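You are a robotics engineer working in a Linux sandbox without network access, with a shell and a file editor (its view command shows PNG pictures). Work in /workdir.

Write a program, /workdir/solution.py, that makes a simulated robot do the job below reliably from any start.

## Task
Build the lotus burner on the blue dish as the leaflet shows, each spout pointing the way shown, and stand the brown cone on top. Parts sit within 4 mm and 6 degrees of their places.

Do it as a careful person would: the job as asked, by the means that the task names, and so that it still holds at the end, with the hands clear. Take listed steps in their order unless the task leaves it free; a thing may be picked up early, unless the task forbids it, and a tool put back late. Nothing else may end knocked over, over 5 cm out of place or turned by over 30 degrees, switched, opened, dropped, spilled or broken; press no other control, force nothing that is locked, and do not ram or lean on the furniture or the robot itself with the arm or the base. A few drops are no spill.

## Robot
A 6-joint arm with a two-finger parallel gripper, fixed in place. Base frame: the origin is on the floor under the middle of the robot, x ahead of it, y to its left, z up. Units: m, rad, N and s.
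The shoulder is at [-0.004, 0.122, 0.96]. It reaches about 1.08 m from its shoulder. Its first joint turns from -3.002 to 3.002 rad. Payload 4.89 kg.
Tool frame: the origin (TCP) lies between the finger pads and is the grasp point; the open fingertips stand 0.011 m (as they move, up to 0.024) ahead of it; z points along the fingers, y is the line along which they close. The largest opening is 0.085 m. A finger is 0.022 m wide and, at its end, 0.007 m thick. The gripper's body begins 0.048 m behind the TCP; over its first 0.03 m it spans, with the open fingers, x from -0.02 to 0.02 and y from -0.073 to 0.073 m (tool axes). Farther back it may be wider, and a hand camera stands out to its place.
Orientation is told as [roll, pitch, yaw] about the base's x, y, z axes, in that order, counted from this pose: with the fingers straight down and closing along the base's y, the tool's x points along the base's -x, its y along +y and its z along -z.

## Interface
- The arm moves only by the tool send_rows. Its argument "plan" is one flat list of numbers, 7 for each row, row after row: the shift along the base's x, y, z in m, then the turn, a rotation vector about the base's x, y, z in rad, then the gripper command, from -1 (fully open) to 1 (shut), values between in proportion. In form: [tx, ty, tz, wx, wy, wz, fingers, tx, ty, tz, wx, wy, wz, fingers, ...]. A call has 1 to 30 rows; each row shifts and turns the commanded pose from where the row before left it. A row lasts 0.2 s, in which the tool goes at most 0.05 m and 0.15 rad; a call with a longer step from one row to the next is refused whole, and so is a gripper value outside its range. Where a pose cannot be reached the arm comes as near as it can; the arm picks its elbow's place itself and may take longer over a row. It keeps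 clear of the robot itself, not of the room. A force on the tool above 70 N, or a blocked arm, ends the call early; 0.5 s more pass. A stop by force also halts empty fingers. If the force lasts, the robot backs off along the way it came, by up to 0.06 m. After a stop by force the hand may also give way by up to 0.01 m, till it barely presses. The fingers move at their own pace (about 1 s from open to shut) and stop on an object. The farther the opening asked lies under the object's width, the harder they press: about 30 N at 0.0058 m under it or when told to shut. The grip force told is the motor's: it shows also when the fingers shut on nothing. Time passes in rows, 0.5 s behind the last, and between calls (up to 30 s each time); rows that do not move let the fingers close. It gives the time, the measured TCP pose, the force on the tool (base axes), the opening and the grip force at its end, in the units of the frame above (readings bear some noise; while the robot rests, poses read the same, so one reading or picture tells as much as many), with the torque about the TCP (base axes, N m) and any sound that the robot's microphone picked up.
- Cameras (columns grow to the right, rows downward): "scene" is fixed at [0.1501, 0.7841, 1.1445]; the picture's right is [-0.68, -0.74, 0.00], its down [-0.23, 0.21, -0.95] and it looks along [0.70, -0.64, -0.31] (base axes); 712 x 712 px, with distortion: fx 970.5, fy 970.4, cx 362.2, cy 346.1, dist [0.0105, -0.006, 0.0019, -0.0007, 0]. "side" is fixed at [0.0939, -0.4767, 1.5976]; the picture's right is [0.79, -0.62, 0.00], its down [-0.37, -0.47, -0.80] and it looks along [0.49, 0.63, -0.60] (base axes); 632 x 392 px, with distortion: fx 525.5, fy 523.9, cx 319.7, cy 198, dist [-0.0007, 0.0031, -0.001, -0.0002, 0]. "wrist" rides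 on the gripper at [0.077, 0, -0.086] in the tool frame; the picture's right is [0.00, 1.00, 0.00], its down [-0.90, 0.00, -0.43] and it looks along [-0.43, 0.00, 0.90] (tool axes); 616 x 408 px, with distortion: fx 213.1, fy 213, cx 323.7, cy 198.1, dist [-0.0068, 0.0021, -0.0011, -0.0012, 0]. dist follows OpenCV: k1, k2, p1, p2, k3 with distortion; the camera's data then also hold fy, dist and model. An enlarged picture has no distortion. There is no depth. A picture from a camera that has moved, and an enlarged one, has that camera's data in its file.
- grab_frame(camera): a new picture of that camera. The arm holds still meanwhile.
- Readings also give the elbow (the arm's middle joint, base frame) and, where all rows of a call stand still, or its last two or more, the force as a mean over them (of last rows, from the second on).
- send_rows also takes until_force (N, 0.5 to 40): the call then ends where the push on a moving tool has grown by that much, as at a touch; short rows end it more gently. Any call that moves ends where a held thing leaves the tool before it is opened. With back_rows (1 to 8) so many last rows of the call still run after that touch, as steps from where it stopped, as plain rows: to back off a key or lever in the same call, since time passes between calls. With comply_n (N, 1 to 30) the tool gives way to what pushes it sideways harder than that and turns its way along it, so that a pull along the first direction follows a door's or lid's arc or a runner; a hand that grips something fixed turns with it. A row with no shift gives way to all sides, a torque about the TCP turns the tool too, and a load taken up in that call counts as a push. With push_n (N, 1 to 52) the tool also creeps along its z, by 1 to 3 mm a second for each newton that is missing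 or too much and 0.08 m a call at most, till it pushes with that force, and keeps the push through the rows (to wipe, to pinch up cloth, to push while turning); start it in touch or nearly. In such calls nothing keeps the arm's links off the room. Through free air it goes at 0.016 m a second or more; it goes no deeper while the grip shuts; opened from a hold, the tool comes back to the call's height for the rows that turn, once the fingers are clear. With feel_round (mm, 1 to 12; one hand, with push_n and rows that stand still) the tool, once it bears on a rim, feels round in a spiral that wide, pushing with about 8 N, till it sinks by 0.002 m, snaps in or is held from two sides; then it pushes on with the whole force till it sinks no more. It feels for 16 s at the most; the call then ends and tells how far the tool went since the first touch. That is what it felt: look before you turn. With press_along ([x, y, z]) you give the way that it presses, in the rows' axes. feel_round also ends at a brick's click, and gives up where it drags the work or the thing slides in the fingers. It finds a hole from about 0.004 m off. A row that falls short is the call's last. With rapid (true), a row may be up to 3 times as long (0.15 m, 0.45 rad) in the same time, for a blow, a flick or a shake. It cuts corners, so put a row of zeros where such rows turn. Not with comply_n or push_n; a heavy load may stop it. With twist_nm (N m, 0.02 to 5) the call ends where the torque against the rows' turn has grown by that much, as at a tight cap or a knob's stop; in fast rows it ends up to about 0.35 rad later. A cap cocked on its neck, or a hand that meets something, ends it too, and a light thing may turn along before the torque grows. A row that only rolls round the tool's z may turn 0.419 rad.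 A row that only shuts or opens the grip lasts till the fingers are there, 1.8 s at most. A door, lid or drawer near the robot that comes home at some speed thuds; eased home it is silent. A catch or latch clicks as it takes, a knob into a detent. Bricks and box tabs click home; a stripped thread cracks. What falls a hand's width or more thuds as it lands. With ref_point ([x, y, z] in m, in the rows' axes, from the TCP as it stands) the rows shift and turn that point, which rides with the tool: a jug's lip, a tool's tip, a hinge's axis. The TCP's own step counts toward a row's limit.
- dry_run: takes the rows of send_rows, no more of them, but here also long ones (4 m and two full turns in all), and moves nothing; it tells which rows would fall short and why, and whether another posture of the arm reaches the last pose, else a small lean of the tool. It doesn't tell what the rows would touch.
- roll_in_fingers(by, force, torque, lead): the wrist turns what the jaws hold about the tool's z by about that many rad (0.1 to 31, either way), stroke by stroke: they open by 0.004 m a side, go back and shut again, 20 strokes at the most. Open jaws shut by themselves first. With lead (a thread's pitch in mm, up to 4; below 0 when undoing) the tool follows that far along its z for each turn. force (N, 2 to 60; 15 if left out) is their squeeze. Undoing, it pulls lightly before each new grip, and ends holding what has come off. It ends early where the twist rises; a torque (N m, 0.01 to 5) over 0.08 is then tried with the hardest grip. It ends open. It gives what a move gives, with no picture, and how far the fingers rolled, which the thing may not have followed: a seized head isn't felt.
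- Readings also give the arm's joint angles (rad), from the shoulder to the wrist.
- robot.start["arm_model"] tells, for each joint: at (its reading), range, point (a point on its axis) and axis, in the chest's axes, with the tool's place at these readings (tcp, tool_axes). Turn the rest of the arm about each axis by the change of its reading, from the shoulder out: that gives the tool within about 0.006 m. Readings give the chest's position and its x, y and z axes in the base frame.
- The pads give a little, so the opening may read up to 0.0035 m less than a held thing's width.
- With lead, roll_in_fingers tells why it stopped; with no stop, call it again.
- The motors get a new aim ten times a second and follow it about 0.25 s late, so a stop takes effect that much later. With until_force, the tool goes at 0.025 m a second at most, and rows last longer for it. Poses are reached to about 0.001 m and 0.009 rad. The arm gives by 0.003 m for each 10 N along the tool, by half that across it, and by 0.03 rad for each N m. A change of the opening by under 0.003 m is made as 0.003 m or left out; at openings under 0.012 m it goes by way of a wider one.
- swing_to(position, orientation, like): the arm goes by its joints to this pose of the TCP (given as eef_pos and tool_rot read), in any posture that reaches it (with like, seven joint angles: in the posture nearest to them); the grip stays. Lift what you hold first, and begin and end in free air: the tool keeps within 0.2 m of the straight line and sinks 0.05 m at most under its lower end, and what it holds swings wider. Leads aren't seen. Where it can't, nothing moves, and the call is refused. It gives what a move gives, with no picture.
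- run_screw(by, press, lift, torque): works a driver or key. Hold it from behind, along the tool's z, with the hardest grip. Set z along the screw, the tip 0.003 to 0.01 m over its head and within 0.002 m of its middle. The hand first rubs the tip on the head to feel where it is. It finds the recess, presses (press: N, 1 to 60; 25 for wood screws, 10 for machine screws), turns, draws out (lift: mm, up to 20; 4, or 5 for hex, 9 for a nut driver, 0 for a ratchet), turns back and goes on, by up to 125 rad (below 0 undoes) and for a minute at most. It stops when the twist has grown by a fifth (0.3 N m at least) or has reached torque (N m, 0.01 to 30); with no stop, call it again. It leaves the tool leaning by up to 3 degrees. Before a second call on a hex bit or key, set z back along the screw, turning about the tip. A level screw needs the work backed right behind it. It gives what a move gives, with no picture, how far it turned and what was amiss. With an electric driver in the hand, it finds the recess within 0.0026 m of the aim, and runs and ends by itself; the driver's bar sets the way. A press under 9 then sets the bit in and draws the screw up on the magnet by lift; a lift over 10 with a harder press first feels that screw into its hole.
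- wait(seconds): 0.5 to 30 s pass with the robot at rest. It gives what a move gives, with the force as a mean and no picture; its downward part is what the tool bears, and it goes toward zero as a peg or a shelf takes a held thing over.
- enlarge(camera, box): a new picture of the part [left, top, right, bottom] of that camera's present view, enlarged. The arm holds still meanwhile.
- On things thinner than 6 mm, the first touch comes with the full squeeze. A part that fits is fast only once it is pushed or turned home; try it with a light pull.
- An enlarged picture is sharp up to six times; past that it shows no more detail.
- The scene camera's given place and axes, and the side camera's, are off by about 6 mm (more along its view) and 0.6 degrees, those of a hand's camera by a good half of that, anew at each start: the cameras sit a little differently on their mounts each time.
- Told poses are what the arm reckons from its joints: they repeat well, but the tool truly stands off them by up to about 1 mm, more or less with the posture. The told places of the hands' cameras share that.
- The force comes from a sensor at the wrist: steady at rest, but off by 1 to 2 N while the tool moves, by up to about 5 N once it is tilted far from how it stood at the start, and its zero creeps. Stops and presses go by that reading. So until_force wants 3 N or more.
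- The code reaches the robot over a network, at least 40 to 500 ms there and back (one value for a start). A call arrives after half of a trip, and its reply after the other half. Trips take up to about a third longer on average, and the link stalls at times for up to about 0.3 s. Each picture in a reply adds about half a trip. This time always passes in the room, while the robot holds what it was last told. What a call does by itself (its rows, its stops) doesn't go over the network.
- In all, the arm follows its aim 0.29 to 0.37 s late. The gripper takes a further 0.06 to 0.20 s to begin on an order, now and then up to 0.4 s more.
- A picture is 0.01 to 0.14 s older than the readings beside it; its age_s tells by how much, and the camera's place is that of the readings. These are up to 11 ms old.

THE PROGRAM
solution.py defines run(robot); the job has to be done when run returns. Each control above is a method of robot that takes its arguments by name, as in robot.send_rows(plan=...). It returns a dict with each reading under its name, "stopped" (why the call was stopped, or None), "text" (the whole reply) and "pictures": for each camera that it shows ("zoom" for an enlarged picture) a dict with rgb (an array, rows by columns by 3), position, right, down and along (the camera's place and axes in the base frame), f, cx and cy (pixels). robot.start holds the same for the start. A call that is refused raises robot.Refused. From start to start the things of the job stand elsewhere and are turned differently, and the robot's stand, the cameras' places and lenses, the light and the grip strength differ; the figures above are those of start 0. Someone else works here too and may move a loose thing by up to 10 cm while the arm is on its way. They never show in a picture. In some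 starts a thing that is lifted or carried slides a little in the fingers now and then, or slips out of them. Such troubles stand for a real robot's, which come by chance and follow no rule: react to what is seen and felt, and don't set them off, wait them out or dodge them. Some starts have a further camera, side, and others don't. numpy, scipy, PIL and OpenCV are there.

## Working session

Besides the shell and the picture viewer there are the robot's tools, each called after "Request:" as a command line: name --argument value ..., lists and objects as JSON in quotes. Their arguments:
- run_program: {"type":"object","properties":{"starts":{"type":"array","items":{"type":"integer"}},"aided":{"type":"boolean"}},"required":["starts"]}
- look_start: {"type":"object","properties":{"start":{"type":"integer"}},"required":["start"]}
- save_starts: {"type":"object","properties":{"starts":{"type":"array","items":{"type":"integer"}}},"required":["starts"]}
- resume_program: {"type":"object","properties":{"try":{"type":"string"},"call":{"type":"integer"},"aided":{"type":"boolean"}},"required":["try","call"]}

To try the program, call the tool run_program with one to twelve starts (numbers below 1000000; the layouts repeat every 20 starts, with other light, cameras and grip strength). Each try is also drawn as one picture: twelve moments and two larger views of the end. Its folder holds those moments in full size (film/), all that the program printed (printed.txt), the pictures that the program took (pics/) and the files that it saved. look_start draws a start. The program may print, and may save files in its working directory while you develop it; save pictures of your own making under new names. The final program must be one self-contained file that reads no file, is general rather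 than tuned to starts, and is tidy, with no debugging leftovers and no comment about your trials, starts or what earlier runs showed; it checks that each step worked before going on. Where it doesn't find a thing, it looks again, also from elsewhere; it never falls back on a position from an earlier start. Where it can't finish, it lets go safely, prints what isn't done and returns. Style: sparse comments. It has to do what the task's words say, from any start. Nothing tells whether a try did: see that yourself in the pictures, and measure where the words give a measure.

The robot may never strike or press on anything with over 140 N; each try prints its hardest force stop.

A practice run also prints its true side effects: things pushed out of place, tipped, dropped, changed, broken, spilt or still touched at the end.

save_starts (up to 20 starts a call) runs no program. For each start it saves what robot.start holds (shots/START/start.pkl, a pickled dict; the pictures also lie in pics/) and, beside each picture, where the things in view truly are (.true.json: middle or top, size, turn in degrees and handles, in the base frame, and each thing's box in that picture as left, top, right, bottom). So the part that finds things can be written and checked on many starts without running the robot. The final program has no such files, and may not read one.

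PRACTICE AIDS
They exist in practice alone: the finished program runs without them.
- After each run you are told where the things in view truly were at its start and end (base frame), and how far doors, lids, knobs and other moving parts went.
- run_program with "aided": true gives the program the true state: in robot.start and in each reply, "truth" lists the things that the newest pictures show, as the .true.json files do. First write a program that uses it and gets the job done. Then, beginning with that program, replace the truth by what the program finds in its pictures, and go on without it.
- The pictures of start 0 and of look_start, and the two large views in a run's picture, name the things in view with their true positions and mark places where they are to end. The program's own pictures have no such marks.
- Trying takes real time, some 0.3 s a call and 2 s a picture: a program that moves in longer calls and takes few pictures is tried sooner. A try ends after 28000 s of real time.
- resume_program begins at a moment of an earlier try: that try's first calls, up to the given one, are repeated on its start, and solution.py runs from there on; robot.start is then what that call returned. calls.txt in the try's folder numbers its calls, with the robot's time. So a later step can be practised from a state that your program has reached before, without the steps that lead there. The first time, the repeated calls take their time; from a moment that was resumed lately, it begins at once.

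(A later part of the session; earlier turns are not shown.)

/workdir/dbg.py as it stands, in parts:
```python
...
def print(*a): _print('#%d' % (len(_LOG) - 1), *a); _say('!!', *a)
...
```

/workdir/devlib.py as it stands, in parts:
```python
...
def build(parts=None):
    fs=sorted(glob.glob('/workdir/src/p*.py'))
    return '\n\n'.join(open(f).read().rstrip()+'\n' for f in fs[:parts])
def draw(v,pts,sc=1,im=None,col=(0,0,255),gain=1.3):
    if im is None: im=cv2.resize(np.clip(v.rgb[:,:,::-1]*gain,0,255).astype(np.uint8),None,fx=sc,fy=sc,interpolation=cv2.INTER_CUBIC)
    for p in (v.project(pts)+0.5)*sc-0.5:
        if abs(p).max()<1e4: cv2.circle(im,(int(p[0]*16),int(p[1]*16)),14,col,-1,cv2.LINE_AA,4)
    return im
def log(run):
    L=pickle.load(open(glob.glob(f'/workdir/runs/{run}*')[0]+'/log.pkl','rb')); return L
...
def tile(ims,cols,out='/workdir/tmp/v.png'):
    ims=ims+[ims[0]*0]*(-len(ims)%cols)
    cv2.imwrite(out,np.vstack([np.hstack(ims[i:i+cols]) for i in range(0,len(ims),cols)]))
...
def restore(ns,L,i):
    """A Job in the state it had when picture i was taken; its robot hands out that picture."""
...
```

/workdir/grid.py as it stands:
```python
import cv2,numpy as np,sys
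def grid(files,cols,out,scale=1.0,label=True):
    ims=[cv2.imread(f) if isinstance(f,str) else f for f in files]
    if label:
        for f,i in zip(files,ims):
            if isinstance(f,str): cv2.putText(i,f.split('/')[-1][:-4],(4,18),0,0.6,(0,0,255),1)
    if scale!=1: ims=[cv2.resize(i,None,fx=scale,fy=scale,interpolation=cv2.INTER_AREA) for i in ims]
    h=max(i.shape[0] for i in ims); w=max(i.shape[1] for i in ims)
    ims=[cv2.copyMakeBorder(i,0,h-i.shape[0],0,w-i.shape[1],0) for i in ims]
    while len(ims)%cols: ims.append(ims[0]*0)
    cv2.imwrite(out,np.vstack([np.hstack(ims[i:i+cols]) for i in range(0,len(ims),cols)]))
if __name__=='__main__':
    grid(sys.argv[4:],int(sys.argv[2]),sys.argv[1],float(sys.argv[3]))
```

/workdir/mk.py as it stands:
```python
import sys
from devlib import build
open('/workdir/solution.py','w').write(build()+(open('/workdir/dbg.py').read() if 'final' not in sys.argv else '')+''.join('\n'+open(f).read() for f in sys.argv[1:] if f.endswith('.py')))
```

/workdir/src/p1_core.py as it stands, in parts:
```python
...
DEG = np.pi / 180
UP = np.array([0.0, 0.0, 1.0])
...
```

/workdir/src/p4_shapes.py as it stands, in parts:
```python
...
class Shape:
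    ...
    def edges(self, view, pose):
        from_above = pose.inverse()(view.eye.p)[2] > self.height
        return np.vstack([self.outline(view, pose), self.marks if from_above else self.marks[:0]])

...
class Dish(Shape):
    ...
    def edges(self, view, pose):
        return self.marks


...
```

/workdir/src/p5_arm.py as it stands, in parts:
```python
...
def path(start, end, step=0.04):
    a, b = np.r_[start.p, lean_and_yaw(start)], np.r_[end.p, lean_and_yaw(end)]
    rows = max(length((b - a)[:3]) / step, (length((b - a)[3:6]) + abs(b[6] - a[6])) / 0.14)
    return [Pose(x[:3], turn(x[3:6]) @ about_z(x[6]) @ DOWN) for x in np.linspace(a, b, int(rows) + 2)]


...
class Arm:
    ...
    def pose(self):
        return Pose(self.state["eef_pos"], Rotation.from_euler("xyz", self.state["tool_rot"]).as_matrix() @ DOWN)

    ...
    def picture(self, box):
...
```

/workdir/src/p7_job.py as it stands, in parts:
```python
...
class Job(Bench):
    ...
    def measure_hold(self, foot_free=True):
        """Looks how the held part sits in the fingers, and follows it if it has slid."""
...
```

```bash
cd /workdir && python3 mk.py && python3 -c "import ast;ast.parse(open('solution.py').read())" && ls runs | tail -8 && grep -n '' runs/012_start133/detail.txt | sed -n 1,140p | cut -c1-200
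```

```text
011_start134
011_start135
012_start126
012_start131
012_start132
012_start133
012_start135
012_start136
1:#22 cal [755.86  89.65 740.29] -92.0 [-1.37  1.84  3.32 -4.86 -0.06  9.15]
2:#22 survey [('sho', [649.0, 120.0]), ('med', [726.0, 256.0]), ('lon', [771.0, 254.0]), ('gre', [639.0, -184.0]), ('yel', [619.0, 235.0]), ('pin', [791.0, -92.0]), ('bro', [612.0, -11.0])] ['leaflet'
3:#23 grasp short stem ('yaw', 98, 'lean', 0, 'in part', 0) room 12.0
4:#23 grasp medium stem ('yaw', 149, 'lean', 0, 'in part', 0) room 11.8
5:#23 grasp long stem ('yaw', 98, 'lean', 0, 'in part', 0) room 12.0
6:#23 grasp short stem ('yaw', 98, 'lean', 0, 'in part', 0) room 12.0
7:#25 grasp short stem ('yaw', 98, 'lean', 0, 'in part', 0) room 12.0
8:#27   sight short stem True 0.89 0.91 [0.2  0.02] 0.0 vs truth [0.  0.1 0.3] 
9:#34   sight short stem True 0.89 0.97 [-0.07 -0.32] 0.0 vs truth [-0.  -0.2  0.3] 
10:#39   hold True 0.89 0.97 foot [ 0.  -0.3 -1. ] rot [ 0. -0. -0.] w 0.0121 vs truth [ 0.5 -0.5  1.3] 
11:#42 DROPPED short stem
12:#44 !! the short stem slipped out of the fingers
13:#60   sight short stem False 0.89 0.0 [10.4  7.6] 0.0 vs truth [ 38.6 -41.    0.3] 
14:#62   sight short stem False 0.89 0.0 [-11.6   6.4] 0.0 vs truth [ 38.6 -41.    0.3] 
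15:#64   sight short stem False 0.89 0.4 [0.73 5.57] 0.0 vs truth [ 38.6 -41.    0.3] 
16:#64    search short stem 4 [709.65 125.67 770.53] 14 -0.0
17:#64    search short stem 5 [708.19 129.12 775.93] 13 -0.05
18:#72    search short stem 4 [706.19 127.11 771.65] 2 0.25
19:#72 !! found short stem None true 0 q 0.25 
20:#72 !! not found: short stem
21:#84 survey [('sho', [707.0, 127.0]), ('med', [727.0, 256.0]), ('lon', [771.0, 254.0]), ('gre', [639.0, -184.0]), ('yel', [619.0, 235.0]), ('pin', [791.0, -92.0]), ('bro', [612.0, -11.0])] ['leaflet
22:#85 grasp short stem ('yaw', 0, 'lean', 0, 'in part', 0) room 12.0
23:#85 grasp medium stem ('yaw', 0, 'lean', 0, 'in part', 0) room 12.0
24:#85 grasp long stem ('yaw', 0, 'lean', 0, 'in part', 0) room 12.0
25:#85 grasp short stem ('yaw', 0, 'lean', 0, 'in part', 0) room 12.0
26:#87 grasp short stem ('yaw', 0, 'lean', 0, 'in part', 0) room 12.0
27:#89   sight short stem True 0.9 0.54 [ 5.13 -0.8 ] 0.0 vs truth [ 5.4 -0.3 -8.7] 
28:#90 grasp short stem ('yaw', 0, 'lean', 0, 'in part', 0) room 12.0
29:#92   sight short stem True 0.89 0.65 [-0.23  1.09] 0.0 vs truth [ 5.2  0.8 -8.7] 
30:#96   sight short stem True 0.9 0.41 [ 2.33 -0.81] 0.0 vs truth [ 7.5 -0.1 -8.7] 
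31:#104   hold True 0.9 0.41 foot [0. 0. 0.] rot [ 0.  0. -0.] w 0.0121 vs truth [ 7.4 -0.6 -8.9] 
32:#106   dish True 0.95 [ 0.   -0.42  0.03]
33:#107   hold True 0.69 0.95 foot [-0.   0.3  0.5] rot [-0.37 -0.   -0.  ] w 0.0121 vs truth [ 8.  -0.1 -9.4] 
34:#109   hold True 0.73 0.95 foot [ 0.3  0.3 -0. ] rot [-0.37  0.37 -0.  ] w 0.0121 vs truth [ 8.3  0.4 -9.6] 
35:#115 !! hold short stem True [ 3.  -0.6 -0.6] [0.75 3.74 0.  ]
36:#115   hold True 0.74 0.95 foot [ 3.  -0.6 -0.6] rot [0.75 3.74 0.  ] w 0.0121 vs truth [ 6.1 -0.6 -9.1] 
37:#120   feel False [ 0.22  0.42 11.6 ] F [0.1, 0.4, 0.3]
38:#122   hold True 0.91 0.95 foot [ 0.   -0.9   0.49] rot [ 0.75 -0.    0.  ] w 0.0121 vs truth [ 6.6 -0.1 -8.8] 
39:#128   feel False [ 0.3  -0.25 11.6 ] F [0.6, 0.5, -0.1]
40:#130   hold True 0.94 0.95 foot [ 0.3   0.3  -0.52] rot [-0.    0.37  0.  ] w 0.0121 vs truth [ 6.5  0.1 -8.4] 
41:#133   feel False [-0.13 -0.05 11.7 ] F [1.3, -0.1, 1.2]
42:#134 !! the short stem did not go in
43:#137   hold True 0.96 0.95 foot [-0.    0.6  -0.49] rot [-0.75  0.   -0.  ] w 0.0116 vs truth [ 6.5  0.6 -7.8] 
44:#143   feel False [-144.23  -11.34  -16.6 ] F [0.4, 0.7, 0.3]
45:#147   sight short stem True 0.96 0.84 [-4.96 -0.09] 0.0 vs truth [ 0.3 -0.6  0.3] 
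46:#147 !! parked short stem 0 true 0
47:#148 grasp short stem ('yaw', 0, 'lean', 0, 'in part', 0) room 12.0
48:#148 grasp medium stem ('yaw', 0, 'lean', 0, 'in part', 0) room 12.0
49:#148 grasp long stem ('yaw', 0, 'lean', 0, 'in part', 0) room 12.0
50:#148 grasp short stem ('yaw', 0, 'lean', 0, 'in part', 0) room 12.0
51:#150 grasp short stem ('yaw', 0, 'lean', 0, 'in part', 0) room 12.0
52:#152   sight short stem True 0.96 0.88 [ 0.26 -0.01] 0.0 vs truth [ 0.6 -0.6  0.3] 
53:#156   sight short stem True 0.93 0.84 [-0.28 -0.06] 0.0 vs truth [ 0.3 -0.6  0.3] 
54:#161   hold True 0.93 0.84 foot [ 0.  -0.6  0. ] rot [ 0. -0. -0.] w 0.0121 vs truth [-0.2 -1.2  0.3] 
55:#163   dish True 0.95 [ 0.01  0.25 -0.01]
56:#164   hold True 0.77 0.95 foot [-0.6   0.6   0.99] rot [-0.37 -0.75  0.  ] w 0.0121 vs truth [ 1.   0.2 -0.1] 
57:#166   hold True 0.87 0.95 foot [ 0.3  0.6 -0.5] rot [-0.37  0.37 -0.  ] w 0.0121 vs truth [ 0.7  0.4 -0.3] 
58:#169   hold True 0.89 0.95 foot [ 0.3  0.  -1. ] rot [ 0.    0.37 -0.  ] w 0.0121 vs truth [0.6 0.4 0.3] 
59:#172   feel False [-0.36  0.06 16.6 ] F [1.1, 2.7, -0.2]
60:#174   hold True 0.92 0.95 foot [ 0.  -0.6  0. ] rot [-0.  0. -0.] w 0.0116 vs truth [-0.3 -0.6  0.7] 
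61:#177   feel False [-0.09  0.07  0.51] F [0.7, 0.0, 0.5]
62:#181   sight short stem True 0.92 0.76 [-0.02 -0.05] 0.0 vs truth [-0.3 -0.1  0.3] 
63:#181 PLACED short stem [-0.02 -0.11  0.    0.    0.   89.9 ] t 281.3
64:#182 grasp medium stem ('yaw', 0, 'lean', 0, 'in part', 0) room 12.0
65:#182 grasp long stem ('yaw', 0, 'lean', 0, 'in part', 0) room 12.0
66:#182 grasp medium stem ('yaw', 0, 'lean', 0, 'in part', 0) room 12.0
67:#184 grasp medium stem ('yaw', 0, 'lean', 0, 'in part', 0) room 12.0
68:#186   sight medium stem True 0.92 0.86 [0.54 0.17] 0.0 vs truth [ 0.  -0.1  0.3] 
69:#190   sight medium stem True 0.78 0.79 [-0.55 -0.24] 0.0 vs truth [-0.5 -0.3  0.3] 
70:#198   hold True 0.78 0.79 foot [-0.  -0.3 -1. ] rot [0. 0. 0.] w 0.0121 vs truth [-0.  -0.8  1. ] 
71:#200   dish True 0.95 [-0.05 -0.32  0.05]
72:#201   hold True 0.98 0.95 foot [0.  0.  0.5] rot [ 0.  0. -0.] w 0.0121 vs truth [-0.2 -0.6  0.9] 
73:#203   hold True 0.83 0.95 foot [-0.3  0.3 -0. ] rot [ 0.42 -0.21 -0.  ] w 0.0121 vs truth [-0.6  0.1  0.4] 
74:#207 !! hold medium stem True [6.59 0.6  0.24] [-0.84  4.61  0.  ]
75:#207   hold True 0.75 0.95 foot [6.59 0.6  0.24] rot [-0.84  4.61  0.  ] w 0.0121 vs truth [-3.   0.5  0. ] 
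76:#213   feel False [-0.07  0.66 19.59] F [0.1, 0.4, 0.2]
77:#215 !! hold medium stem True [ 6.85  0.6  -1.84] [-0.42  4.82  0.  ]
78:#215   hold True 0.77 0.95 foot [ 6.85  0.6  -1.84] rot [-0.42  4.82  0.  ] w 0.0121 vs truth [-7.5  0.6  1.3] 
79:#218   feel False [ 0.75 -0.46 20.44] F [0.5, 0.1, 0.5]
80:#220 !! hold medium stem True [ 8.2   0.29 -1.79] [-0.21  5.87  0.  ]
81:#220   hold True 0.75 0.95 foot [ 8.2   0.29 -1.79] rot [-0.21  5.87  0.  ] w 0.0121 vs truth [-11.    1.2   0.8] 
82:#223   feel False [ 1.19 -0.23 -0.95] F [3.1, -0.8, 0.3]
83:#227   sight medium stem False 0.75 0.17 [2.3  8.58] 0.0 vs truth [-12.3  -9.7  17.3] 
84:#229   sight medium stem False 0.75 0.29 [-1.86  5.85] 0.0 vs truth [-12.3  -9.7  17.3] 
85:#231   sight medium stem False 0.75 0.22 [ 0.89 -9.23] 0.0 vs truth [-12.3  -9.7  17.3] 
86:#233   sight medium stem False 0.75 0.22 [-8.03  2.32] 0.0 vs truth [-12.3  -9.7  17.3] 
87:#233 !! the medium stem is not where it was put
88:#259   sight medium stem False 0.9 0.33 [-0.64  6.38] 0.0 vs truth [-13.2  -9.6  17.3] 
89:#261   sight medium stem False 0.9 0.24 [-0.14 -9.53] 0.0 vs truth [-13.2  -9.6  17.3] 
90:#263   sight medium stem False 0.9 0.15 [-8.2   1.52] 0.0 vs truth [-13.2  -9.6  17.3] 
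91:#263    search medium stem 9 [799.3   67.55 770.33] 56 0.14
92:#263    search medium stem 9 [798.05  67.18 770.5 ] 56 0.13
93:#263    search medium stem 9 [798.82  66.54 771.57] 125 0.14
94:#269    search medium stem 3 [797.69  67.52 772.65] 60 0.53
95:#269 !! found medium stem 60 true 62 q 0.53 [ 0.7 -0.5  0.8
96:#269 survey [('med', [828.0, 86.0]), ('lon', [771.0, 254.0]), ('gre', [639.0, -184.0]), ('yel', [619.0, 235.0]), ('pin', [791.0, -92.0]), ('bro', [612.0, -11.0])] ['leaflet', 'rack']
97:#270 grasp medium stem ('yaw', 31, 'lean', 30, 'in part', 30) room 7.1
98:#270 grasp medium stem ('yaw', 31, 'lean', 30, 'in part', 30) room 7.1
99:#281 !! hold medium stem True [-4.7  -0.    2.95] [-0.   -2.79 -0.  ]
100:#281   leaning hold True 0.9 0.15 foot [-4.7  -0.    2.95] rot [-0.   -2.79 -0.  ] w 0.0121 vs truth [ 4.3  2.2 -1.4] 
101:#285   feel False [ -82.82 -114.31  -13.38] F [-0.9, 1.5, -0.2]
102:#290   sight medium stem True 0.9 0.97 [-1.01  1.04] 0.0 vs truth [0.  0.1 0.3] 
103:#290 !! parked medium stem 0 true 0
104:#291 grasp medium stem ('yaw', 0, 'lean', 0, 'in part', 0) room 12.0
105:#291 grasp long stem ('yaw', 0, 'lean', 0, 'in part', 0) room 12.0
106:#291 grasp medium stem ('yaw', 0, 'lean', 0, 'in part', 0) room 12.0
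107:#293 grasp medium stem ('yaw', 0, 'lean', 0, 'in part', 0) room 12.0
108:#295   sight medium stem True 0.9 0.79 [ 0.09 -0.07] 0.0 vs truth [0.1 0.  0.3] 
109:#301   sight medium stem True 0.98 0.77 [-0.33 -0.04] 0.0 vs truth [-0.2 -0.   0.3] 
110:#309   hold True 0.98 0.77 foot [ 0.  -0.6 -1. ] rot [0. 0. 0.] w 0.0116 vs truth [-0.  -0.8  1.4] 
111:#311   dish True 0.96 [ 0.14 -0.25  0.14]
112:#312   hold True 0.96 0.96 foot [ 0.  -0.3  1. ] rot [-0. -0. -0.] w 0.0116 vs truth [-0.4 -0.9  0.6] 
113:#314   hold True 0.84 0.96 foot [-0.   0.9 -0.5] rot [-0.42 -0.   -0.  ] w 0.0116 vs truth [ 0.  -0.2  0.5] 
114:#317 !! hold medium stem True [ 6.59 -0.   -0.27] [-0.    4.61  0.  ]
115:#317   hold True 0.75 0.96 foot [ 6.59 -0.   -0.27] rot [-0.    4.61  0.  ] w 0.0116 vs truth [-3.6  0.1  0.9] 
116:#321   feel False [ 0.46 -0.01 20.15] F [-0.1, 0.2, 0.0]
117:#323 !! hold medium stem True [ 8.03  1.49 -1.06] [-0.84  5.66  0.  ]
118:#323   hold True 0.76 0.96 foot [ 8.03  1.49 -1.06] rot [-0.84  5.66  0.  ] w 0.0116 vs truth [-8.1  0.5  0.5] 
119:#327   feel False [ 0.06 -0.04 19.85] F [0.9, 0.4, 1.0]
120:#329 !! hold medium stem True [ 8.17 -0.31 -1.42] [-0.21  5.87 -0.  ]
121:#329   hold True 0.76 0.96 foot [ 8.17 -0.31 -1.42] rot [-0.21  5.87 -0.  ] w 0.0116 vs truth [-11.6   0.2  -0. ] 
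122:#334   feel False [ 0.15  0.1  -2.08] F [1.3, -0.2, 0.0]
123:#338   sight medium stem True 0.76 0.36 [-0.66  0.65] 0.0 vs truth [-12.9   1.    0.3] 
124:#338 PLACED medium stem [ -0.72  -0.53   0.    -0.    -0.   -90.12] t 524.6
125:#339 grasp long stem ('yaw', 0, 'lean', 0, 'in part', 0) room 11.9
126:#339 grasp long stem ('yaw', 0, 'lean', 0, 'in part', 0) room 11.9
127:#341 grasp long stem ('yaw', 0, 'lean', 0, 'in part', 0) room 11.9
128:#343   sight long stem True 0.76 0.75 [ 0.07 -0.1 ] 0.0 vs truth [-0.8  0.3  0.3] 
129:#350   sight long stem True 0.76 0.86 [ 0.61 -0.11] 0.0 vs truth [-0.1  0.2  0.3] 
130:#355   hold True 0.76 0.86 foot [0.  0.3 0. ] rot [-0.  0. -0.] w 0.0121 vs truth [ 0.5  0.8 -0. ] 
131:#358 DROPPED long stem
132:#360 !! the long stem slipped out of the fingers
133:#388   sight long stem False 0.89 0.27 [ 2.17 -4.29] 0.0 vs truth [15.2 28.3 53.3] 
134:#390   sight long stem False 0.89 0.0 [-12.   -8.8] 0.0 vs truth [15.2 28.3 53.3] 
135:#392   sight long stem True 0.89 0.32 [-2.51 -0.53] 0.0 vs truth [12.7 27.8 53.3] 
136:#392    search long stem 9 [778.44  77.43 757.14] 91 0.22
137:#392    search long stem 9 [778.53  77.55 757.07] 91 0.23
138:#392    search long stem 6 [791.79  83.18 759.17] 118 0.26
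139:#392    search long stem 9 [778.36  77.5  756.77] 89 0.23
140:#392    search long stem 7 [778.63  78.19 757.2 ] 89 0.27
```

Request:
run_program --starts '[121,122,126,129]' --aided true

```text
start 121: the program ran to its end; ended at 466 s after 302 calls; force stops 0; side effects: none; picture: runs/013_start121/film.png
truly, at the start (base frame, m): short brass stem middle [0.556, 0.368, 0.763], turned -69.0 degrees; green leaf bowl middle [0.551, 0.267, 0.755], turned 62.0 degrees; medium brass stem middle [0.644, 0.463, 0.781], turned 95.0 degrees; yellow leaf bowl middle [0.572, 0.05, 0.755], turned -30.0 degrees; long brass stem middle [0.688, 0.466, 0.799], turned 95.0 degrees; pink leaf bowl middle [0.735, 0.13, 0.755], turned 89.0 degrees; brown smoke-fall cone middle [0.629, 0.42, 0.761], turned -28.0 degrees
truly, at the end (base frame, m): short brass stem middle [0.682, 0.296, 0.772], turned -70.0 degrees; green leaf bowl middle [0.677, 0.297, 0.796], turned 167.0 degrees; medium brass stem middle [0.723, 0.273, 0.79], turned 95.0 degrees; yellow leaf bowl middle [0.718, 0.276, 0.832], turned 151.0 degrees; long brass stem middle [0.724, 0.321, 0.808], turned 95.0 degrees; pink leaf bowl middle [0.724, 0.316, 0.868], turned -92.0 degrees; brown smoke-fall cone middle [0.724, 0.322, 0.892], turned -32.0 degrees; blue pond dish middle [0.692, 0.301, 0.754], turned -85.0 degrees; burner leaflet middle [0.906, 0.28, 0.873], turned -84.0 degrees
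truly, parts that move: sampler box lid flap turns from 90 (shut) to 0 (open) degrees: 0 at the start, 0 to 0 on the way, 0 at the end; sampler box left lid wing turns from 90 (shut) to 0 (open) degrees: 0 at the start, 0 to 0 on the way, 0 at the end; sampler box lid turns from 90 (shut) to 0 (open) degrees: 0 at the start, 0 to 0 on the way, 0 at the end; sampler box right lid wing turns from 90 (shut) to 0 (open) degrees: 0 at the start, 0 to 0 on the way, 0 at the end; sampler box back wall turns from 90 (shut) to 0 (open) degrees: -0 at the start, -0 to -0 on the way, -0 at the end; sampler box right back ear turns from 90 (shut) to 0 (open) degrees: 0 at the start, 0 to 0 on the way, 0 at the end; sampler box left back ear turns from 90 (shut) to 0 (open) degrees: 0 at the start, 0 to 0 on the way, 0 at the end
#165 the yellow bowl is not where it was
#191 found yellow bowl 0 true 0 q 0.95 [-0.5 -0.3  0. 
#213 hold yellow bowl True [0.49 0.06 3.39] [-0.11  2.05  0.18]
#244 hold pink bowl True [1.79 0.09 2.66] [ 0.01  3.96 -0.28]
#302 The burner is built.
#302 TRUE sho 0.4, med 0.8, lon 0.4, gre 0.7/0, yel 0.6/-0, pin 1.1/-1, bro 1.2
#302 cpu 54 calls 303

start 122: the program ran to its end; ended at 405 s after 265 calls; force stops 0; side effects: none; picture: runs/013_start122/film.png
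truly, at the start (base frame, m): short brass stem middle [0.785, 0.338, 0.763], turned -92.0 degrees; green leaf bowl middle [0.655, 0.176, 0.755], turned -115.0 degrees; medium brass stem middle [0.759, 0.394, 0.781], turned 90.0 degrees; yellow leaf bowl middle [0.73, 0.07, 0.755], turned 70.0 degrees; long brass stem middle [0.804, 0.394, 0.799], turned 90.0 degrees; pink leaf bowl middle [0.655, 0.301, 0.755], turned -142.0 degrees; brown smoke-fall cone middle [0.747, 0.346, 0.761], turned 32.0 degrees; sampler box left lid wing middle [0.671, -0.243, 0.741], turned to 0.0 degrees (shut 90.0, open 0.0); sampler box lid flap middle [0.772, -0.144, 0.741], turned to 0.0 degrees (shut 90.0, open 0.0); sampler box lid middle [0.772, -0.245, 0.741], turned to 0.0 degrees (shut 90.0, open 0.0); sampler box left back ear middle [0.662, -0.353, 0.741], turned to 0.0 degrees (shut 90.0, open 0.0); sampler box back wall middle [0.773, -0.351, 0.741], turned to -0.0 degrees (shut 90.0, open 0.0); sampler box right lid wing middle [0.873, -0.242, 0.741], turned to 0.0 degrees (shut 90.0, open 0.0); blue pond dish middle [0.795, 0.229, 0.754], turned -90.0 degrees
truly, at the end (base frame, m): short brass stem middle [0.785, 0.225, 0.772], turned -79.0 degrees; green leaf bowl middle [0.78, 0.227, 0.796], turned 163.0 degrees; medium brass stem middle [0.824, 0.199, 0.79], turned 97.0 degrees; yellow leaf bowl middle [0.82, 0.202, 0.832], turned 147.0 degrees; long brass stem middle [0.829, 0.246, 0.808], turned 100.0 degrees; pink leaf bowl middle [0.828, 0.241, 0.868], turned -95.0 degrees; brown smoke-fall cone middle [0.829, 0.247, 0.892], turned 33.0 degrees; blue pond dish middle [0.795, 0.229, 0.754], turned -90.0 degrees; burner leaflet middle [1.006, 0.23, 0.873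], turned -90.0 degrees
truly, parts that move: sampler box left lid wing turns from 90 (shut) to 0 (open) degrees: 0 at the start, 0 to 0 on the way, 0 at the end; sampler box lid flap turns from 90 (shut) to 0 (open) degrees: 0 at the start, 0 to 0 on the way, 0 at the end; sampler box lid turns from 90 (shut) to 0 (open) degrees: 0 at the start, 0 to 0 on the way, 0 at the end; sampler box left back ear turns from 90 (shut) to 0 (open) degrees: 0 at the start, 0 to 0 on the way, 0 at the end; sampler box back wall turns from 90 (shut) to 0 (open) degrees: -0 at the start, -0 to -0 on the way, -0 at the end; sampler box right lid wing turns from 90 (shut) to 0 (open) degrees: 0 at the start, 0 to 0 on the way, 0 at the end; sampler box right back ear turns from 90 (shut) to 0 (open) degrees: 0 at the start, 0 to 0 on the way, 0 at the end
#106 hold long stem True [ 0.   0.3 23. ] [-0. -0.  0.]
#178 hold yellow bowl True [-0.88  0.13  8.31] [-0.31 -1.74  0.21]
#208 hold pink bowl True [ 2.08 -0.02  1.95] [-0.02  3.16  0.43]
#265 The burner is built.
#265 TRUE sho 0.0, med 0.0, lon 0.0, gre 0.7/1, yel 1.0/1, pin 1.0/1, bro 1.0
#265 cpu 44 calls 266

start 126: the program ran to its end; ended at 697 s after 441 calls; force stops 0; side effects: none; picture: runs/013_start126/film.png
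truly, at the start (base frame, m): short brass stem middle [0.88, 0.15, 0.763], turned 64.0 degrees; green leaf bowl middle [0.825, -0.252, 0.755], turned 168.0 degrees; medium brass stem middle [0.766, 0.178, 0.781], turned 84.0 degrees; yellow leaf bowl middle [0.72, -0.15, 0.755], turned 163.0 degrees; long brass stem middle [0.811, 0.174, 0.799], turned 84.0 degrees; pink leaf bowl middle [0.608, -0.173, 0.755], turned 108.0 degrees; brown smoke-fall cone middle [0.788, 0.125, 0.761], turned 92.0 degrees; blue pond dish middle [0.784, 0.011, 0.754], turned -96.0 degrees
truly, at the end (base frame, m): short brass stem middle [0.774, 0.008, 0.772], turned -143.0 degrees; green leaf bowl middle [0.769, 0.01, 0.796], turned 157.0 degrees; medium brass stem middle [0.81, -0.022, 0.79], turned 75.0 degrees; yellow leaf bowl middle [0.806, -0.018, 0.832], turned 141.0 degrees; long brass stem middle [0.82, 0.024, 0.808], turned 83.0 degrees; pink leaf bowl middle [0.819, 0.019, 0.868], turned -102.0 degrees; brown smoke-fall cone middle [0.82, 0.025, 0.892], turned 86.0 degrees; blue pond dish middle [0.784, 0.011, 0.754], turned -96.0 degrees; burner leaflet middle [0.994, -0.01, 0.873], turned -96.0 degrees
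truly, parts that move: sampler box lid flap turns from 90 (shut) to 0 (open) degrees: 0 at the start, 0 to 0 on the way, 0 at the end; sampler box lid turns from 90 (shut) to 0 (open) degrees: 0 at the start, 0 to 0 on the way, 0 at the end; sampler box left lid wing turns from 90 (shut) to 0 (open) degrees: 0 at the start, 0 to 0 on the way, 0 at the end; sampler box right lid wing turns from 90 (shut) to 0 (open) degrees: 0 at the start, 0 to 0 on the way, 0 at the end; sampler box back wall turns from 90 (shut) to 0 (open) degrees: -0 at the start, -0 to -0 on the way, -0 at the end; sampler box left back ear turns from 90 (shut) to 0 (open) degrees: 0 at the start, 0 to 0 on the way, 0 at the end; sampler box right back ear turns from 90 (shut) to 0 (open) degrees: 0 at the start, 0 to 0 on the way, 0 at the end
#44 hold short stem True [-17.56   1.17  -3.91] [ -1.49 -22.42   0.  ]
#49 hold short stem True [1.3  0.   4.69] [ 0.   -7.47 -0.  ]
#64 the short stem did not go in
#82 the short stem is not where it was put
#120 found short stem 89 true 90 q 0.8 [-1.6 -0.3 -0.3
#133 hold short stem True [2.25 0.   6.98] [0.   7.47 0.  ]
#143 parked short stem 0 true 180
#192 hold medium stem True [ 0.3  -1.5  31.49] [0.63 0.21 0.  ]
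#277 the yellow bowl is not where it was
#303 found yellow bowl 0 true 0 q 0.93 [-1.8 -0.3 -0.3
#330 parked yellow bowl 0 true 0
#349 hold yellow bowl True [ 1.69 -0.26  3.42] [ 0.02  3.95 -0.23]
#383 hold pink bowl True [ 1.83 -0.08  5.33] [0.07 5.38 0.43]
#385 hold pink bowl True [ 1.25 -0.24  4.92] [-0.    2.54 -0.01]
#441 The burner is built.
#441 TRUE sho 0.4 tilt 180, med 0.3, lon 0.5, gre 1.0/1, yel 0.9/1, pin 0.8/0, bro 0.8
#441 cpu 77 calls 442

start 129: the program ran to its end; ended at 483 s after 272 calls; force stops 0; side effects: none; picture: runs/013_start129/film.png
truly, at the start (base frame, m): short brass stem middle [0.656, 0.39, 0.763], turned -163.0 degrees; green leaf bowl middle [0.67, 0.183, 0.755], turned 99.0 degrees; medium brass stem middle [0.781, 0.42, 0.781], turned 90.0 degrees; yellow leaf bowl middle [0.698, 0.09, 0.755], turned -172.0 degrees; long brass stem middle [0.826, 0.42, 0.799], turned 90.0 degrees; pink leaf bowl middle [0.792, 0.084, 0.755], turned -169.0 degrees; brown smoke-fall cone middle [0.661, 0.428, 0.761], turned 2.0 degrees
truly, at the end (base frame, m): short brass stem middle [0.806, 0.251, 0.772], turned -159.0 degrees; green leaf bowl middle [0.801, 0.252, 0.796], turned 162.0 degrees; medium brass stem middle [0.845, 0.225, 0.79], turned 91.0 degrees; yellow leaf bowl middle [0.841, 0.228, 0.832], turned 146.0 degrees; long brass stem middle [0.85, 0.272, 0.808], turned 91.0 degrees; pink leaf bowl middle [0.85, 0.267, 0.868], turned -96.0 degrees; brown smoke-fall cone middle [0.85, 0.272, 0.892], turned -7.0 degrees; blue pond dish middle [0.816, 0.255, 0.754], turned -90.0 degrees; burner leaflet middle [1.032, 0.224, 0.873], turned -91.0 degrees
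truly, parts that move: sampler box lid flap turns from 90 (shut) to 0 (open) degrees: 0 at the start, 0 to 0 on the way, 0 at the end; sampler box lid turns from 90 (shut) to 0 (open) degrees: 0 at the start, 0 to 0 on the way, 0 at the end; sampler box left lid wing turns from 90 (shut) to 0 (open) degrees: 0 at the start, 0 to 0 on the way, 0 at the end; sampler box right lid wing turns from 90 (shut) to 0 (open) degrees: 0 at the start, 0 to 0 on the way, 0 at the end; sampler box back wall turns from 90 (shut) to 0 (open) degrees: -0 at the start, -0 to -0 on the way, -0 at the end; sampler box left back ear turns from 90 (shut) to 0 (open) degrees: 0 at the start, 0 to 0 on the way, 0 at the end; sampler box right back ear turns from 90 (shut) to 0 (open) degrees: 0 at the start, 0 to 0 on the way, 0 at the end
#248 hold brown cone True [ 0.27 -0.87  3.74] [0.22 0.95 0.  ]
#272 The burner is built.
#272 TRUE sho 0.0, med 0.0, lon 0.0, gre 1.1/-0, yel 1.0/-0, pin 1.2/0, bro 0.0
#272 cpu 43 calls 273
```

```bash
cd /workdir && sed -n 1,45p runs/013_start126/detail.txt | cut -c1-200; cat > t17.py <<'E'
from devlib import *
exec(build())
ims=[]
for run,idx in (('013_start126',(39,44,49)),('012_start133',(203,207,215))):
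    L=log(run)
    for i in idx:
        if not L[i][3]: print('no pic',run,i); continue
        j=restore(globals(),L,i); v=j.arm.picture([0]*4); part=j.arm.held
        im=draw(v,part.pose(part.foot.edges(v,part.pose)[:,:3]),1)
        im=cv2.resize(im,None,fx=0.9,fy=0.9); cv2.putText(im,str(i),(4,18),0,0.6,(0,0,255),2); ims.append(im)
tile(ims,3)
E
python3 t17.py
```

```text
#22 cal [783.11  10.18 739.69] -95.7 [-0.01  4.56 -1.67 -5.26  7.54 -1.54]
#22 survey [('sho', [879.0, 149.0]), ('med', [765.0, 177.0]), ('lon', [809.0, 173.0]), ('gre', [829.0, -253.0]), ('yel', [724.0, -152.0]), ('pin', [608.0, -178.0]), ('bro', [787.0, 124.0])] ['leaflet'
#23 grasp short stem ('yaw', 103, 'lean', 0, 'in part', 0) room 12.0
#23 grasp medium stem ('yaw', 144, 'lean', 0, 'in part', 0) room 11.8
#23 grasp long stem ('yaw', 98, 'lean', 0, 'in part', 0) room 12.0
#23 grasp short stem ('yaw', 103, 'lean', 0, 'in part', 0) room 12.0
#25 grasp short stem ('yaw', 103, 'lean', 0, 'in part', 0) room 12.0
#27   sight short stem True 0.97 0.93 [ 0.54 -0.19] 0.0 vs truth [-0.5 -0.8 -0.3] 
#31   sight short stem True 0.89 0.88 [ 0.39 -0.36] 0.0 vs truth [-0.2 -1.1 -0.3] 
#39   hold True 0.89 0.88 foot [ 0.   0.3 -0.5] rot [-0.  0.  0.] w 0.012 vs truth [-1.  -1.1  0.2] 
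#41   dish True 0.99 [ 0.26  0.21 -0.06]
#42   hold True 0.88 0.99 foot [ 0.  -0.3  0.5] rot [-0.37  0.   -0.  ] w 0.012 vs truth [-0.4 -1.4 -0.2] 
#44 !! hold short stem True [-17.56   1.17  -3.91] [ -1.49 -22.42   0.  ]
#44   hold True 0.67 0.99 foot [-17.56   1.17  -3.91] rot [ -1.49 -22.42   0.  ] w 0.012 vs truth [-2.9  7.7  2.2] 
#49 !! hold short stem True [1.3  0.   4.69] [ 0.   -7.47 -0.  ]
#49   leaning hold True 0.67 0.99 foot [1.3  0.   4.69] rot [ 0.   -7.47 -0.  ] w 0.0116 vs truth [-1.   0.7 -4.1] 
#53   feel False [ 0.12  0.2  14.98] F [-0.6, -0.6, -0.3]
#55   leaning hold False 0.67 0.99 foot [0. 0. 0.] rot [0. 0. 0.] w 0.0116 vs truth [-1.   1.1 -4.8] 
#58   feel False [ 0.02  0.2  14.88] F [-0.3, -0.2, 0.2]
#60   leaning hold False 0.67 0.99 foot [0. 0. 0.] rot [0. 0. 0.] w 0.0116 vs truth [-1.4  1.  -5. ] 
#63   feel False [-0.07  0.55 14.79] F [-0.8, -0.4, -0.2]
#64 !! the short stem did not go in
#73   feel False [-136.25  -46.39  -13.36] F [0.4, 0.8, 1.1]
#78   sight short stem False 0.67 0.35 [-7.87  2.53] 0.0 vs truth [-5.3 13.5 16.7] 
#80   sight short stem False 0.67 0.46 [ 0.36 -9.13] 0.0 vs truth [-5.3 13.5 16.7] 
#82   sight short stem False 0.67 0.36 [0.78 8.64] 0.0 vs truth [-5.3 13.5 16.7] 
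#82 !! the short stem is not where it was put
#108   sight short stem False 0.23 0.0 [ 8.4 12. ] 0.0 vs truth [130.9  60.   25.7] 
#110   sight short stem False 0.23 0.0 [-11.2  11.6] 0.0 vs truth [130.9  60.   25.7] 
#112   sight short stem False 0.23 0.53 [0.32 5.23] 0.0 vs truth [130.9  60.   25.7] 
#112    search short stem 7 [640.74 -55.21 743.97] 84 0.52
#112    search short stem 8 [640.3  -54.26 745.3 ] 97 0.52
#120    search short stem 4 [640.4  -53.33 746.15] 89 0.8
#120 !! found short stem 89 true 90 q 0.8 [-1.6 -0.3 -0.3
#120 survey [('sho', [634.0, -31.0]), ('med', [765.0, 178.0]), ('lon', [809.0, 173.0]), ('gre', [829.0, -253.0]), ('yel', [724.0, -152.0]), ('pin', [608.0, -178.0]), ('bro', [787.0, 124.0])] ['leaflet
#121 grasp short stem ('yaw', -74, 'lean', 46, 'in part', 45) room 11.0
#121 grasp short stem ('yaw', -74, 'lean', 46, 'in part', 45) room 11.0
#133 !! hold short stem True [2.25 0.   6.98] [0.   7.47 0.  ]
#133   leaning hold True 0.23 0.53 foot [2.25 0.   6.98] rot [0.   7.47 0.  ] w 0.012 vs truth [ 0.4 -3.2 -4.2] 
#138   feel False [-124.31  -87.95  -11.65] F [-1.0, 0.7, 0.5]
#143   sight short stem True 0.23 0.88 [5.16 2.28] 0.0 vs truth [-1.3  0.4 -0.3] 
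#143 !! parked short stem 0 true 180
#144 grasp short stem ('yaw', 0, 'lean', 0, 'in part', 0) room 12.0
#144 grasp medium stem ('yaw', 0, 'lean', 0, 'in part', 0) room 12.0
#144 grasp long stem ('yaw', 0, 'lean', 0, 'in part', 0) room 12.0
```

View /workdir/tmp/v.png

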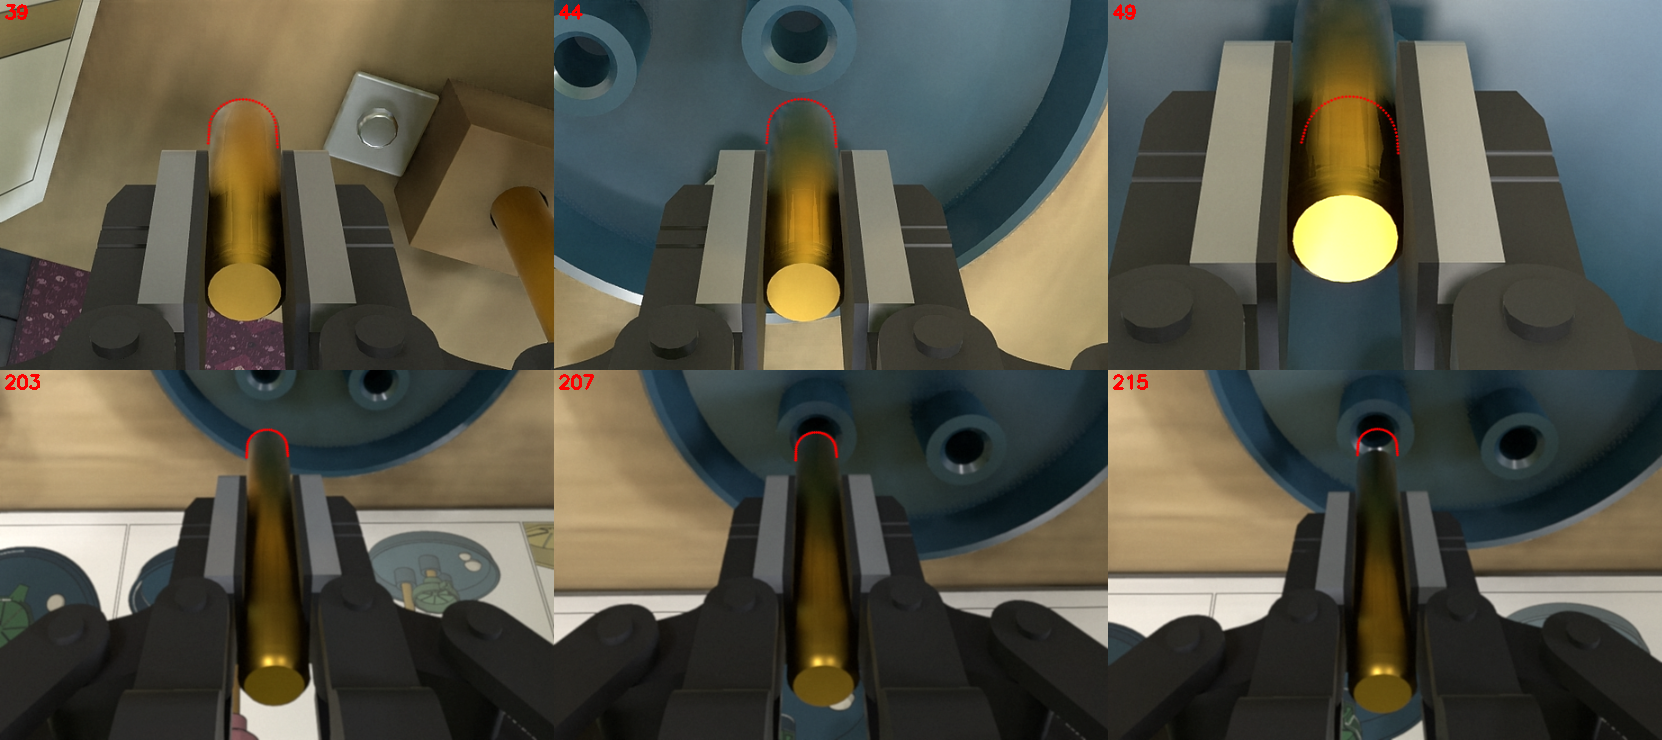

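```bash
cd /workdir && cat > t18.py <<'E'
from devlib import *
exec(build())
import glob,os
# true tilt of held stems vs. tool tilt
for d in sorted(glob.glob('runs/00[678]_*')+glob.glob('runs/01[03]_*')):
    L=log(os.path.basename(d)); out={}
    for i,(n,k,o,p) in enumerate(L):
        if 'snap' in o and 'truth' in o:
            held=[a for a,(q,h,pl) in o['snap']['things'].items() if h]
            if held and 'measure_hold' in o['snap'].get('by',['measure_hold']):
                t=[t for t in o['truth'] if t['name'].startswith(held[0].split()[0]) and 'size' in t]
                if t: out.setdefault(held[0][:3],[]).append(t[0].get('tilt',0))
    print(os.path.basename(d),{a:max(b) for a,b in out.items()})
E
python3 t18.py; grep -h '!! hold .* stem' runs/00[678]*/detail.txt runs/01[03]*/detail.txt | cut -c1-120
```

```text
006_start110 {}
007_start110 {}
007_start111 {}
007_start112 {}
008_start113 {'sho': 0, 'med': 0, 'lon': 0, 'gre': 0, 'yel': 0, 'pin': 1, 'bro': 1}
008_start114 {'sho': 1, 'med': 0, 'lon': 0, 'gre': 1, 'yel': 1, 'pin': 1, 'bro': 1}
008_start115 {'sho': 1, 'med': 0, 'lon': 0, 'gre': 0, 'yel': 0, 'pin': 1, 'bro': 2}
008_start116 {'sho': 2, 'med': 0, 'lon': 0, 'gre': 0, 'yel': 0, 'pin': 1, 'bro': 1}
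008_start117 {'sho': 1, 'med': 0, 'lon': 0, 'gre': 0, 'yel': 0, 'pin': 1, 'bro': 1}
008_start118 {'sho': 1, 'med': 1, 'lon': 0, 'gre': 0, 'yel': 1, 'pin': 1, 'bro': 1}
008_start119 {'sho': 1, 'med': 1, 'lon': 1, 'gre': 0, 'yel': 0, 'pin': 0, 'bro': 14}
008_start120 {'sho': 1, 'med': 0, 'lon': 0, 'gre': 0, 'yel': 2, 'pin': 1, 'bro': 1}
010_start121 {'sho': 1, 'med': 1, 'lon': 0, 'gre': 0, 'yel': 1, 'pin': 1, 'bro': 0}
010_start122 {'sho': 0, 'med': 1, 'lon': 0, 'gre': 1, 'yel': 3, 'pin': 4, 'bro': 2}
010_start123 {'sho': 1, 'med': 0, 'lon': 1, 'gre': 1, 'yel': 1, 'pin': 1, 'bro': 0}
010_start124 {'sho': 1, 'med': 1, 'lon': 0, 'gre': 0, 'yel': 1, 'pin': 1, 'bro': 2}
010_start125 {'sho': 1, 'med': 1, 'lon': 1, 'gre': 0, 'yel': 1, 'pin': 1, 'bro': 1}
010_start126 {}
010_start127 {'sho': 1, 'med': 0, 'lon': 1, 'gre': 0, 'yel': 0, 'pin': 1, 'bro': 1}
010_start128 {'sho': 1, 'med': 0, 'lon': 1, 'gre': 1, 'yel': 3, 'pin': 1, 'bro': 1}
010_start129 {'sho': 0, 'med': 0}
010_start130 {'sho': 1, 'med': 0, 'lon': 0, 'gre': 0, 'yel': 0, 'pin': 1, 'bro': 0}
013_start121 {'sho': 1, 'med': 0, 'lon': 0, 'gre': 1, 'yel': 3, 'pin': 4, 'bro': 1}
013_start122 {'sho': 1, 'med': 0, 'lon': 0, 'gre': 0, 'yel': 2, 'pin': 3, 'bro': 2}
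013_start126 {'sho': 180, 'med': 1, 'lon': 0, 'gre': 0, 'yel': 4, 'pin': 6, 'bro': 3}
013_start129 {'sho': 1, 'med': 1, 'lon': 1, 'gre': 2, 'yel': 1, 'pin': 1, 'bro': 1}
#106 !! hold long stem True [ 0.  -0.9 23.5] [ 0.  0. -0.]
#77 !! hold medium stem True [ 0.   0.3 36. ] [-0. -0.  0.]
#103 !! hold long stem True [-0.  -0.6 28.5] [0. 0. 0.]
#106 !! hold long stem True [ 0.   0.3 23. ] [-0. -0.  0.]
#44 !! hold short stem True [-17.56   1.17  -3.91] [ -1.49 -22.42   0.  ]
#49 !! hold short stem True [1.3  0.   4.69] [ 0.   -7.47 -0.  ]
#133 !! hold short stem True [2.25 0.   6.98] [0.   7.47 0.  ]
#192 !! hold medium stem True [ 0.3  -1.5  31.49] [0.63 0.21 0.  ]
```

```bash
cd /workdir && cat > t18.py <<'E'
from devlib import *
exec(build())
import glob,os
for d,nm in (('008_start119','bro'),('013_start121','pin'),('013_start122','pin'),('013_start126','pin'),('013_start126','yel'),('010_start128','yel')):
    L=log(d); print(d,nm)
    for i,(n,k,o,p) in enumerate(L):
        if 'snap' in o and 'truth' in o:
            held=[a for a,(q,h,pl) in o['snap']['things'].items() if h and a.startswith(nm)]
            if held and 'measure_hold' in o['snap'].get('by',['measure_hold']):
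                t=[t for t in o['truth'] if t['name'].startswith(held[0].split()[0]) and 'size' in t]
                j=restore(globals(),L,i); pr=j.arm.held.pose.tilt; j.measure_hold()
                print('  ',i,'true',t and t[0].get('tilt',0),'prior',round(pr/DEG,1),'after',round(j.arm.held.pose.tilt/DEG,1),'tool',round(180-j.arm.pose.tilt/DEG,1),'z',np.round((j.arm.held.pose(j.arm.held.middle*0+UP*j.arm.held.height/2)-t[0]['centre'])[2]*1000,1) if t else None, 'w',j.arm.width)
E
python3 t18.py
```

```text
008_start119 bro
   254 true 0 prior 0.1 after 1.1 tool 0.4 z 0.1 w 0.0179
   260 true 1 prior 0.1 after 0.2 tool 1.5 z 0.0 w 0.0179
   266 true 1 prior 0.2 after 0.5 tool 1.4 z 0.1 w 0.0179
   270 true 14 prior 0.2 after 12.8 tool 14.3 z 0.6 w 0.0179
013_start121 pin
   239 true 0 prior 0.0 after 0.7 tool 0.6 z -0.2 w 0.0445
   244 true 4 prior 0.2 after 3.7 tool 1.1 z 0.1 w 0.0445
   246 true 1 prior 0.1 after 0.1 tool 2.6 z -0.2 w 0.0445
   252 true 0 prior 0.4 after 0.5 tool 3.0 z 0.0 w 0.0445
013_start122 pin
   204 true 0 prior 0.0 after 0.4 tool 0.2 z 0.1 w 0.0444
   208 true 3 prior 0.3 after 2.9 tool 0.2 z 0.7 w 0.0444
   210 true 0 prior 0.1 after 0.1 tool 2.6 z 0.1 w 0.0444
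   213 true 0 prior 0.1 after 0.1 tool 2.6 z 0.2 w 0.0444
013_start126 pin
   378 true 0 prior 0.0 after 1.0 tool 0.2 z -1.1 w 0.0444
   383 true 6 prior 0.2 after 5.2 tool 1.0 z -0.2 w 0.0444
   385 true 4 prior 0.0 after 2.6 tool 4.2 z -1.5 w 0.0448
   388 true 1 prior 0.2 after 0.7 tool 6.6 z -0.8 w 0.0448
013_start126 yel
   318 true 0 prior 0.0 after 0.5 tool 0.3 z -0.6 w 0.0504
   320 true 0 prior 0.1 after 0.0 tool 0.4 z -1.0 w 0.0504
   345 true 0 prior 0.0 after 0.3 tool 0.1 z -0.5 w 0.0504
   349 true 4 prior 0.1 after 4.0 tool 0.3 z -0.5 w 0.0504
   351 true 0 prior 0.2 after 0.2 tool 3.5 z -0.4 w 0.0504
   354 true 0 prior 0.2 after 0.1 tool 3.5 z -1.0 w 0.0504
010_start128 yel
   196 true 0 prior 0.0 after 0.2 tool 0.2 z 1.2 w 0.0504
   200 true 0 prior 0.3 after 0.4 tool 0.3 z 1.2 w 0.0504
   202 true 0 prior 0.1 after 0.2 tool 0.3 z 0.7 w 0.0504
   207 true 3 prior 0.3 after 2.8 tool 0.3 z 1.2 w 0.0504
```

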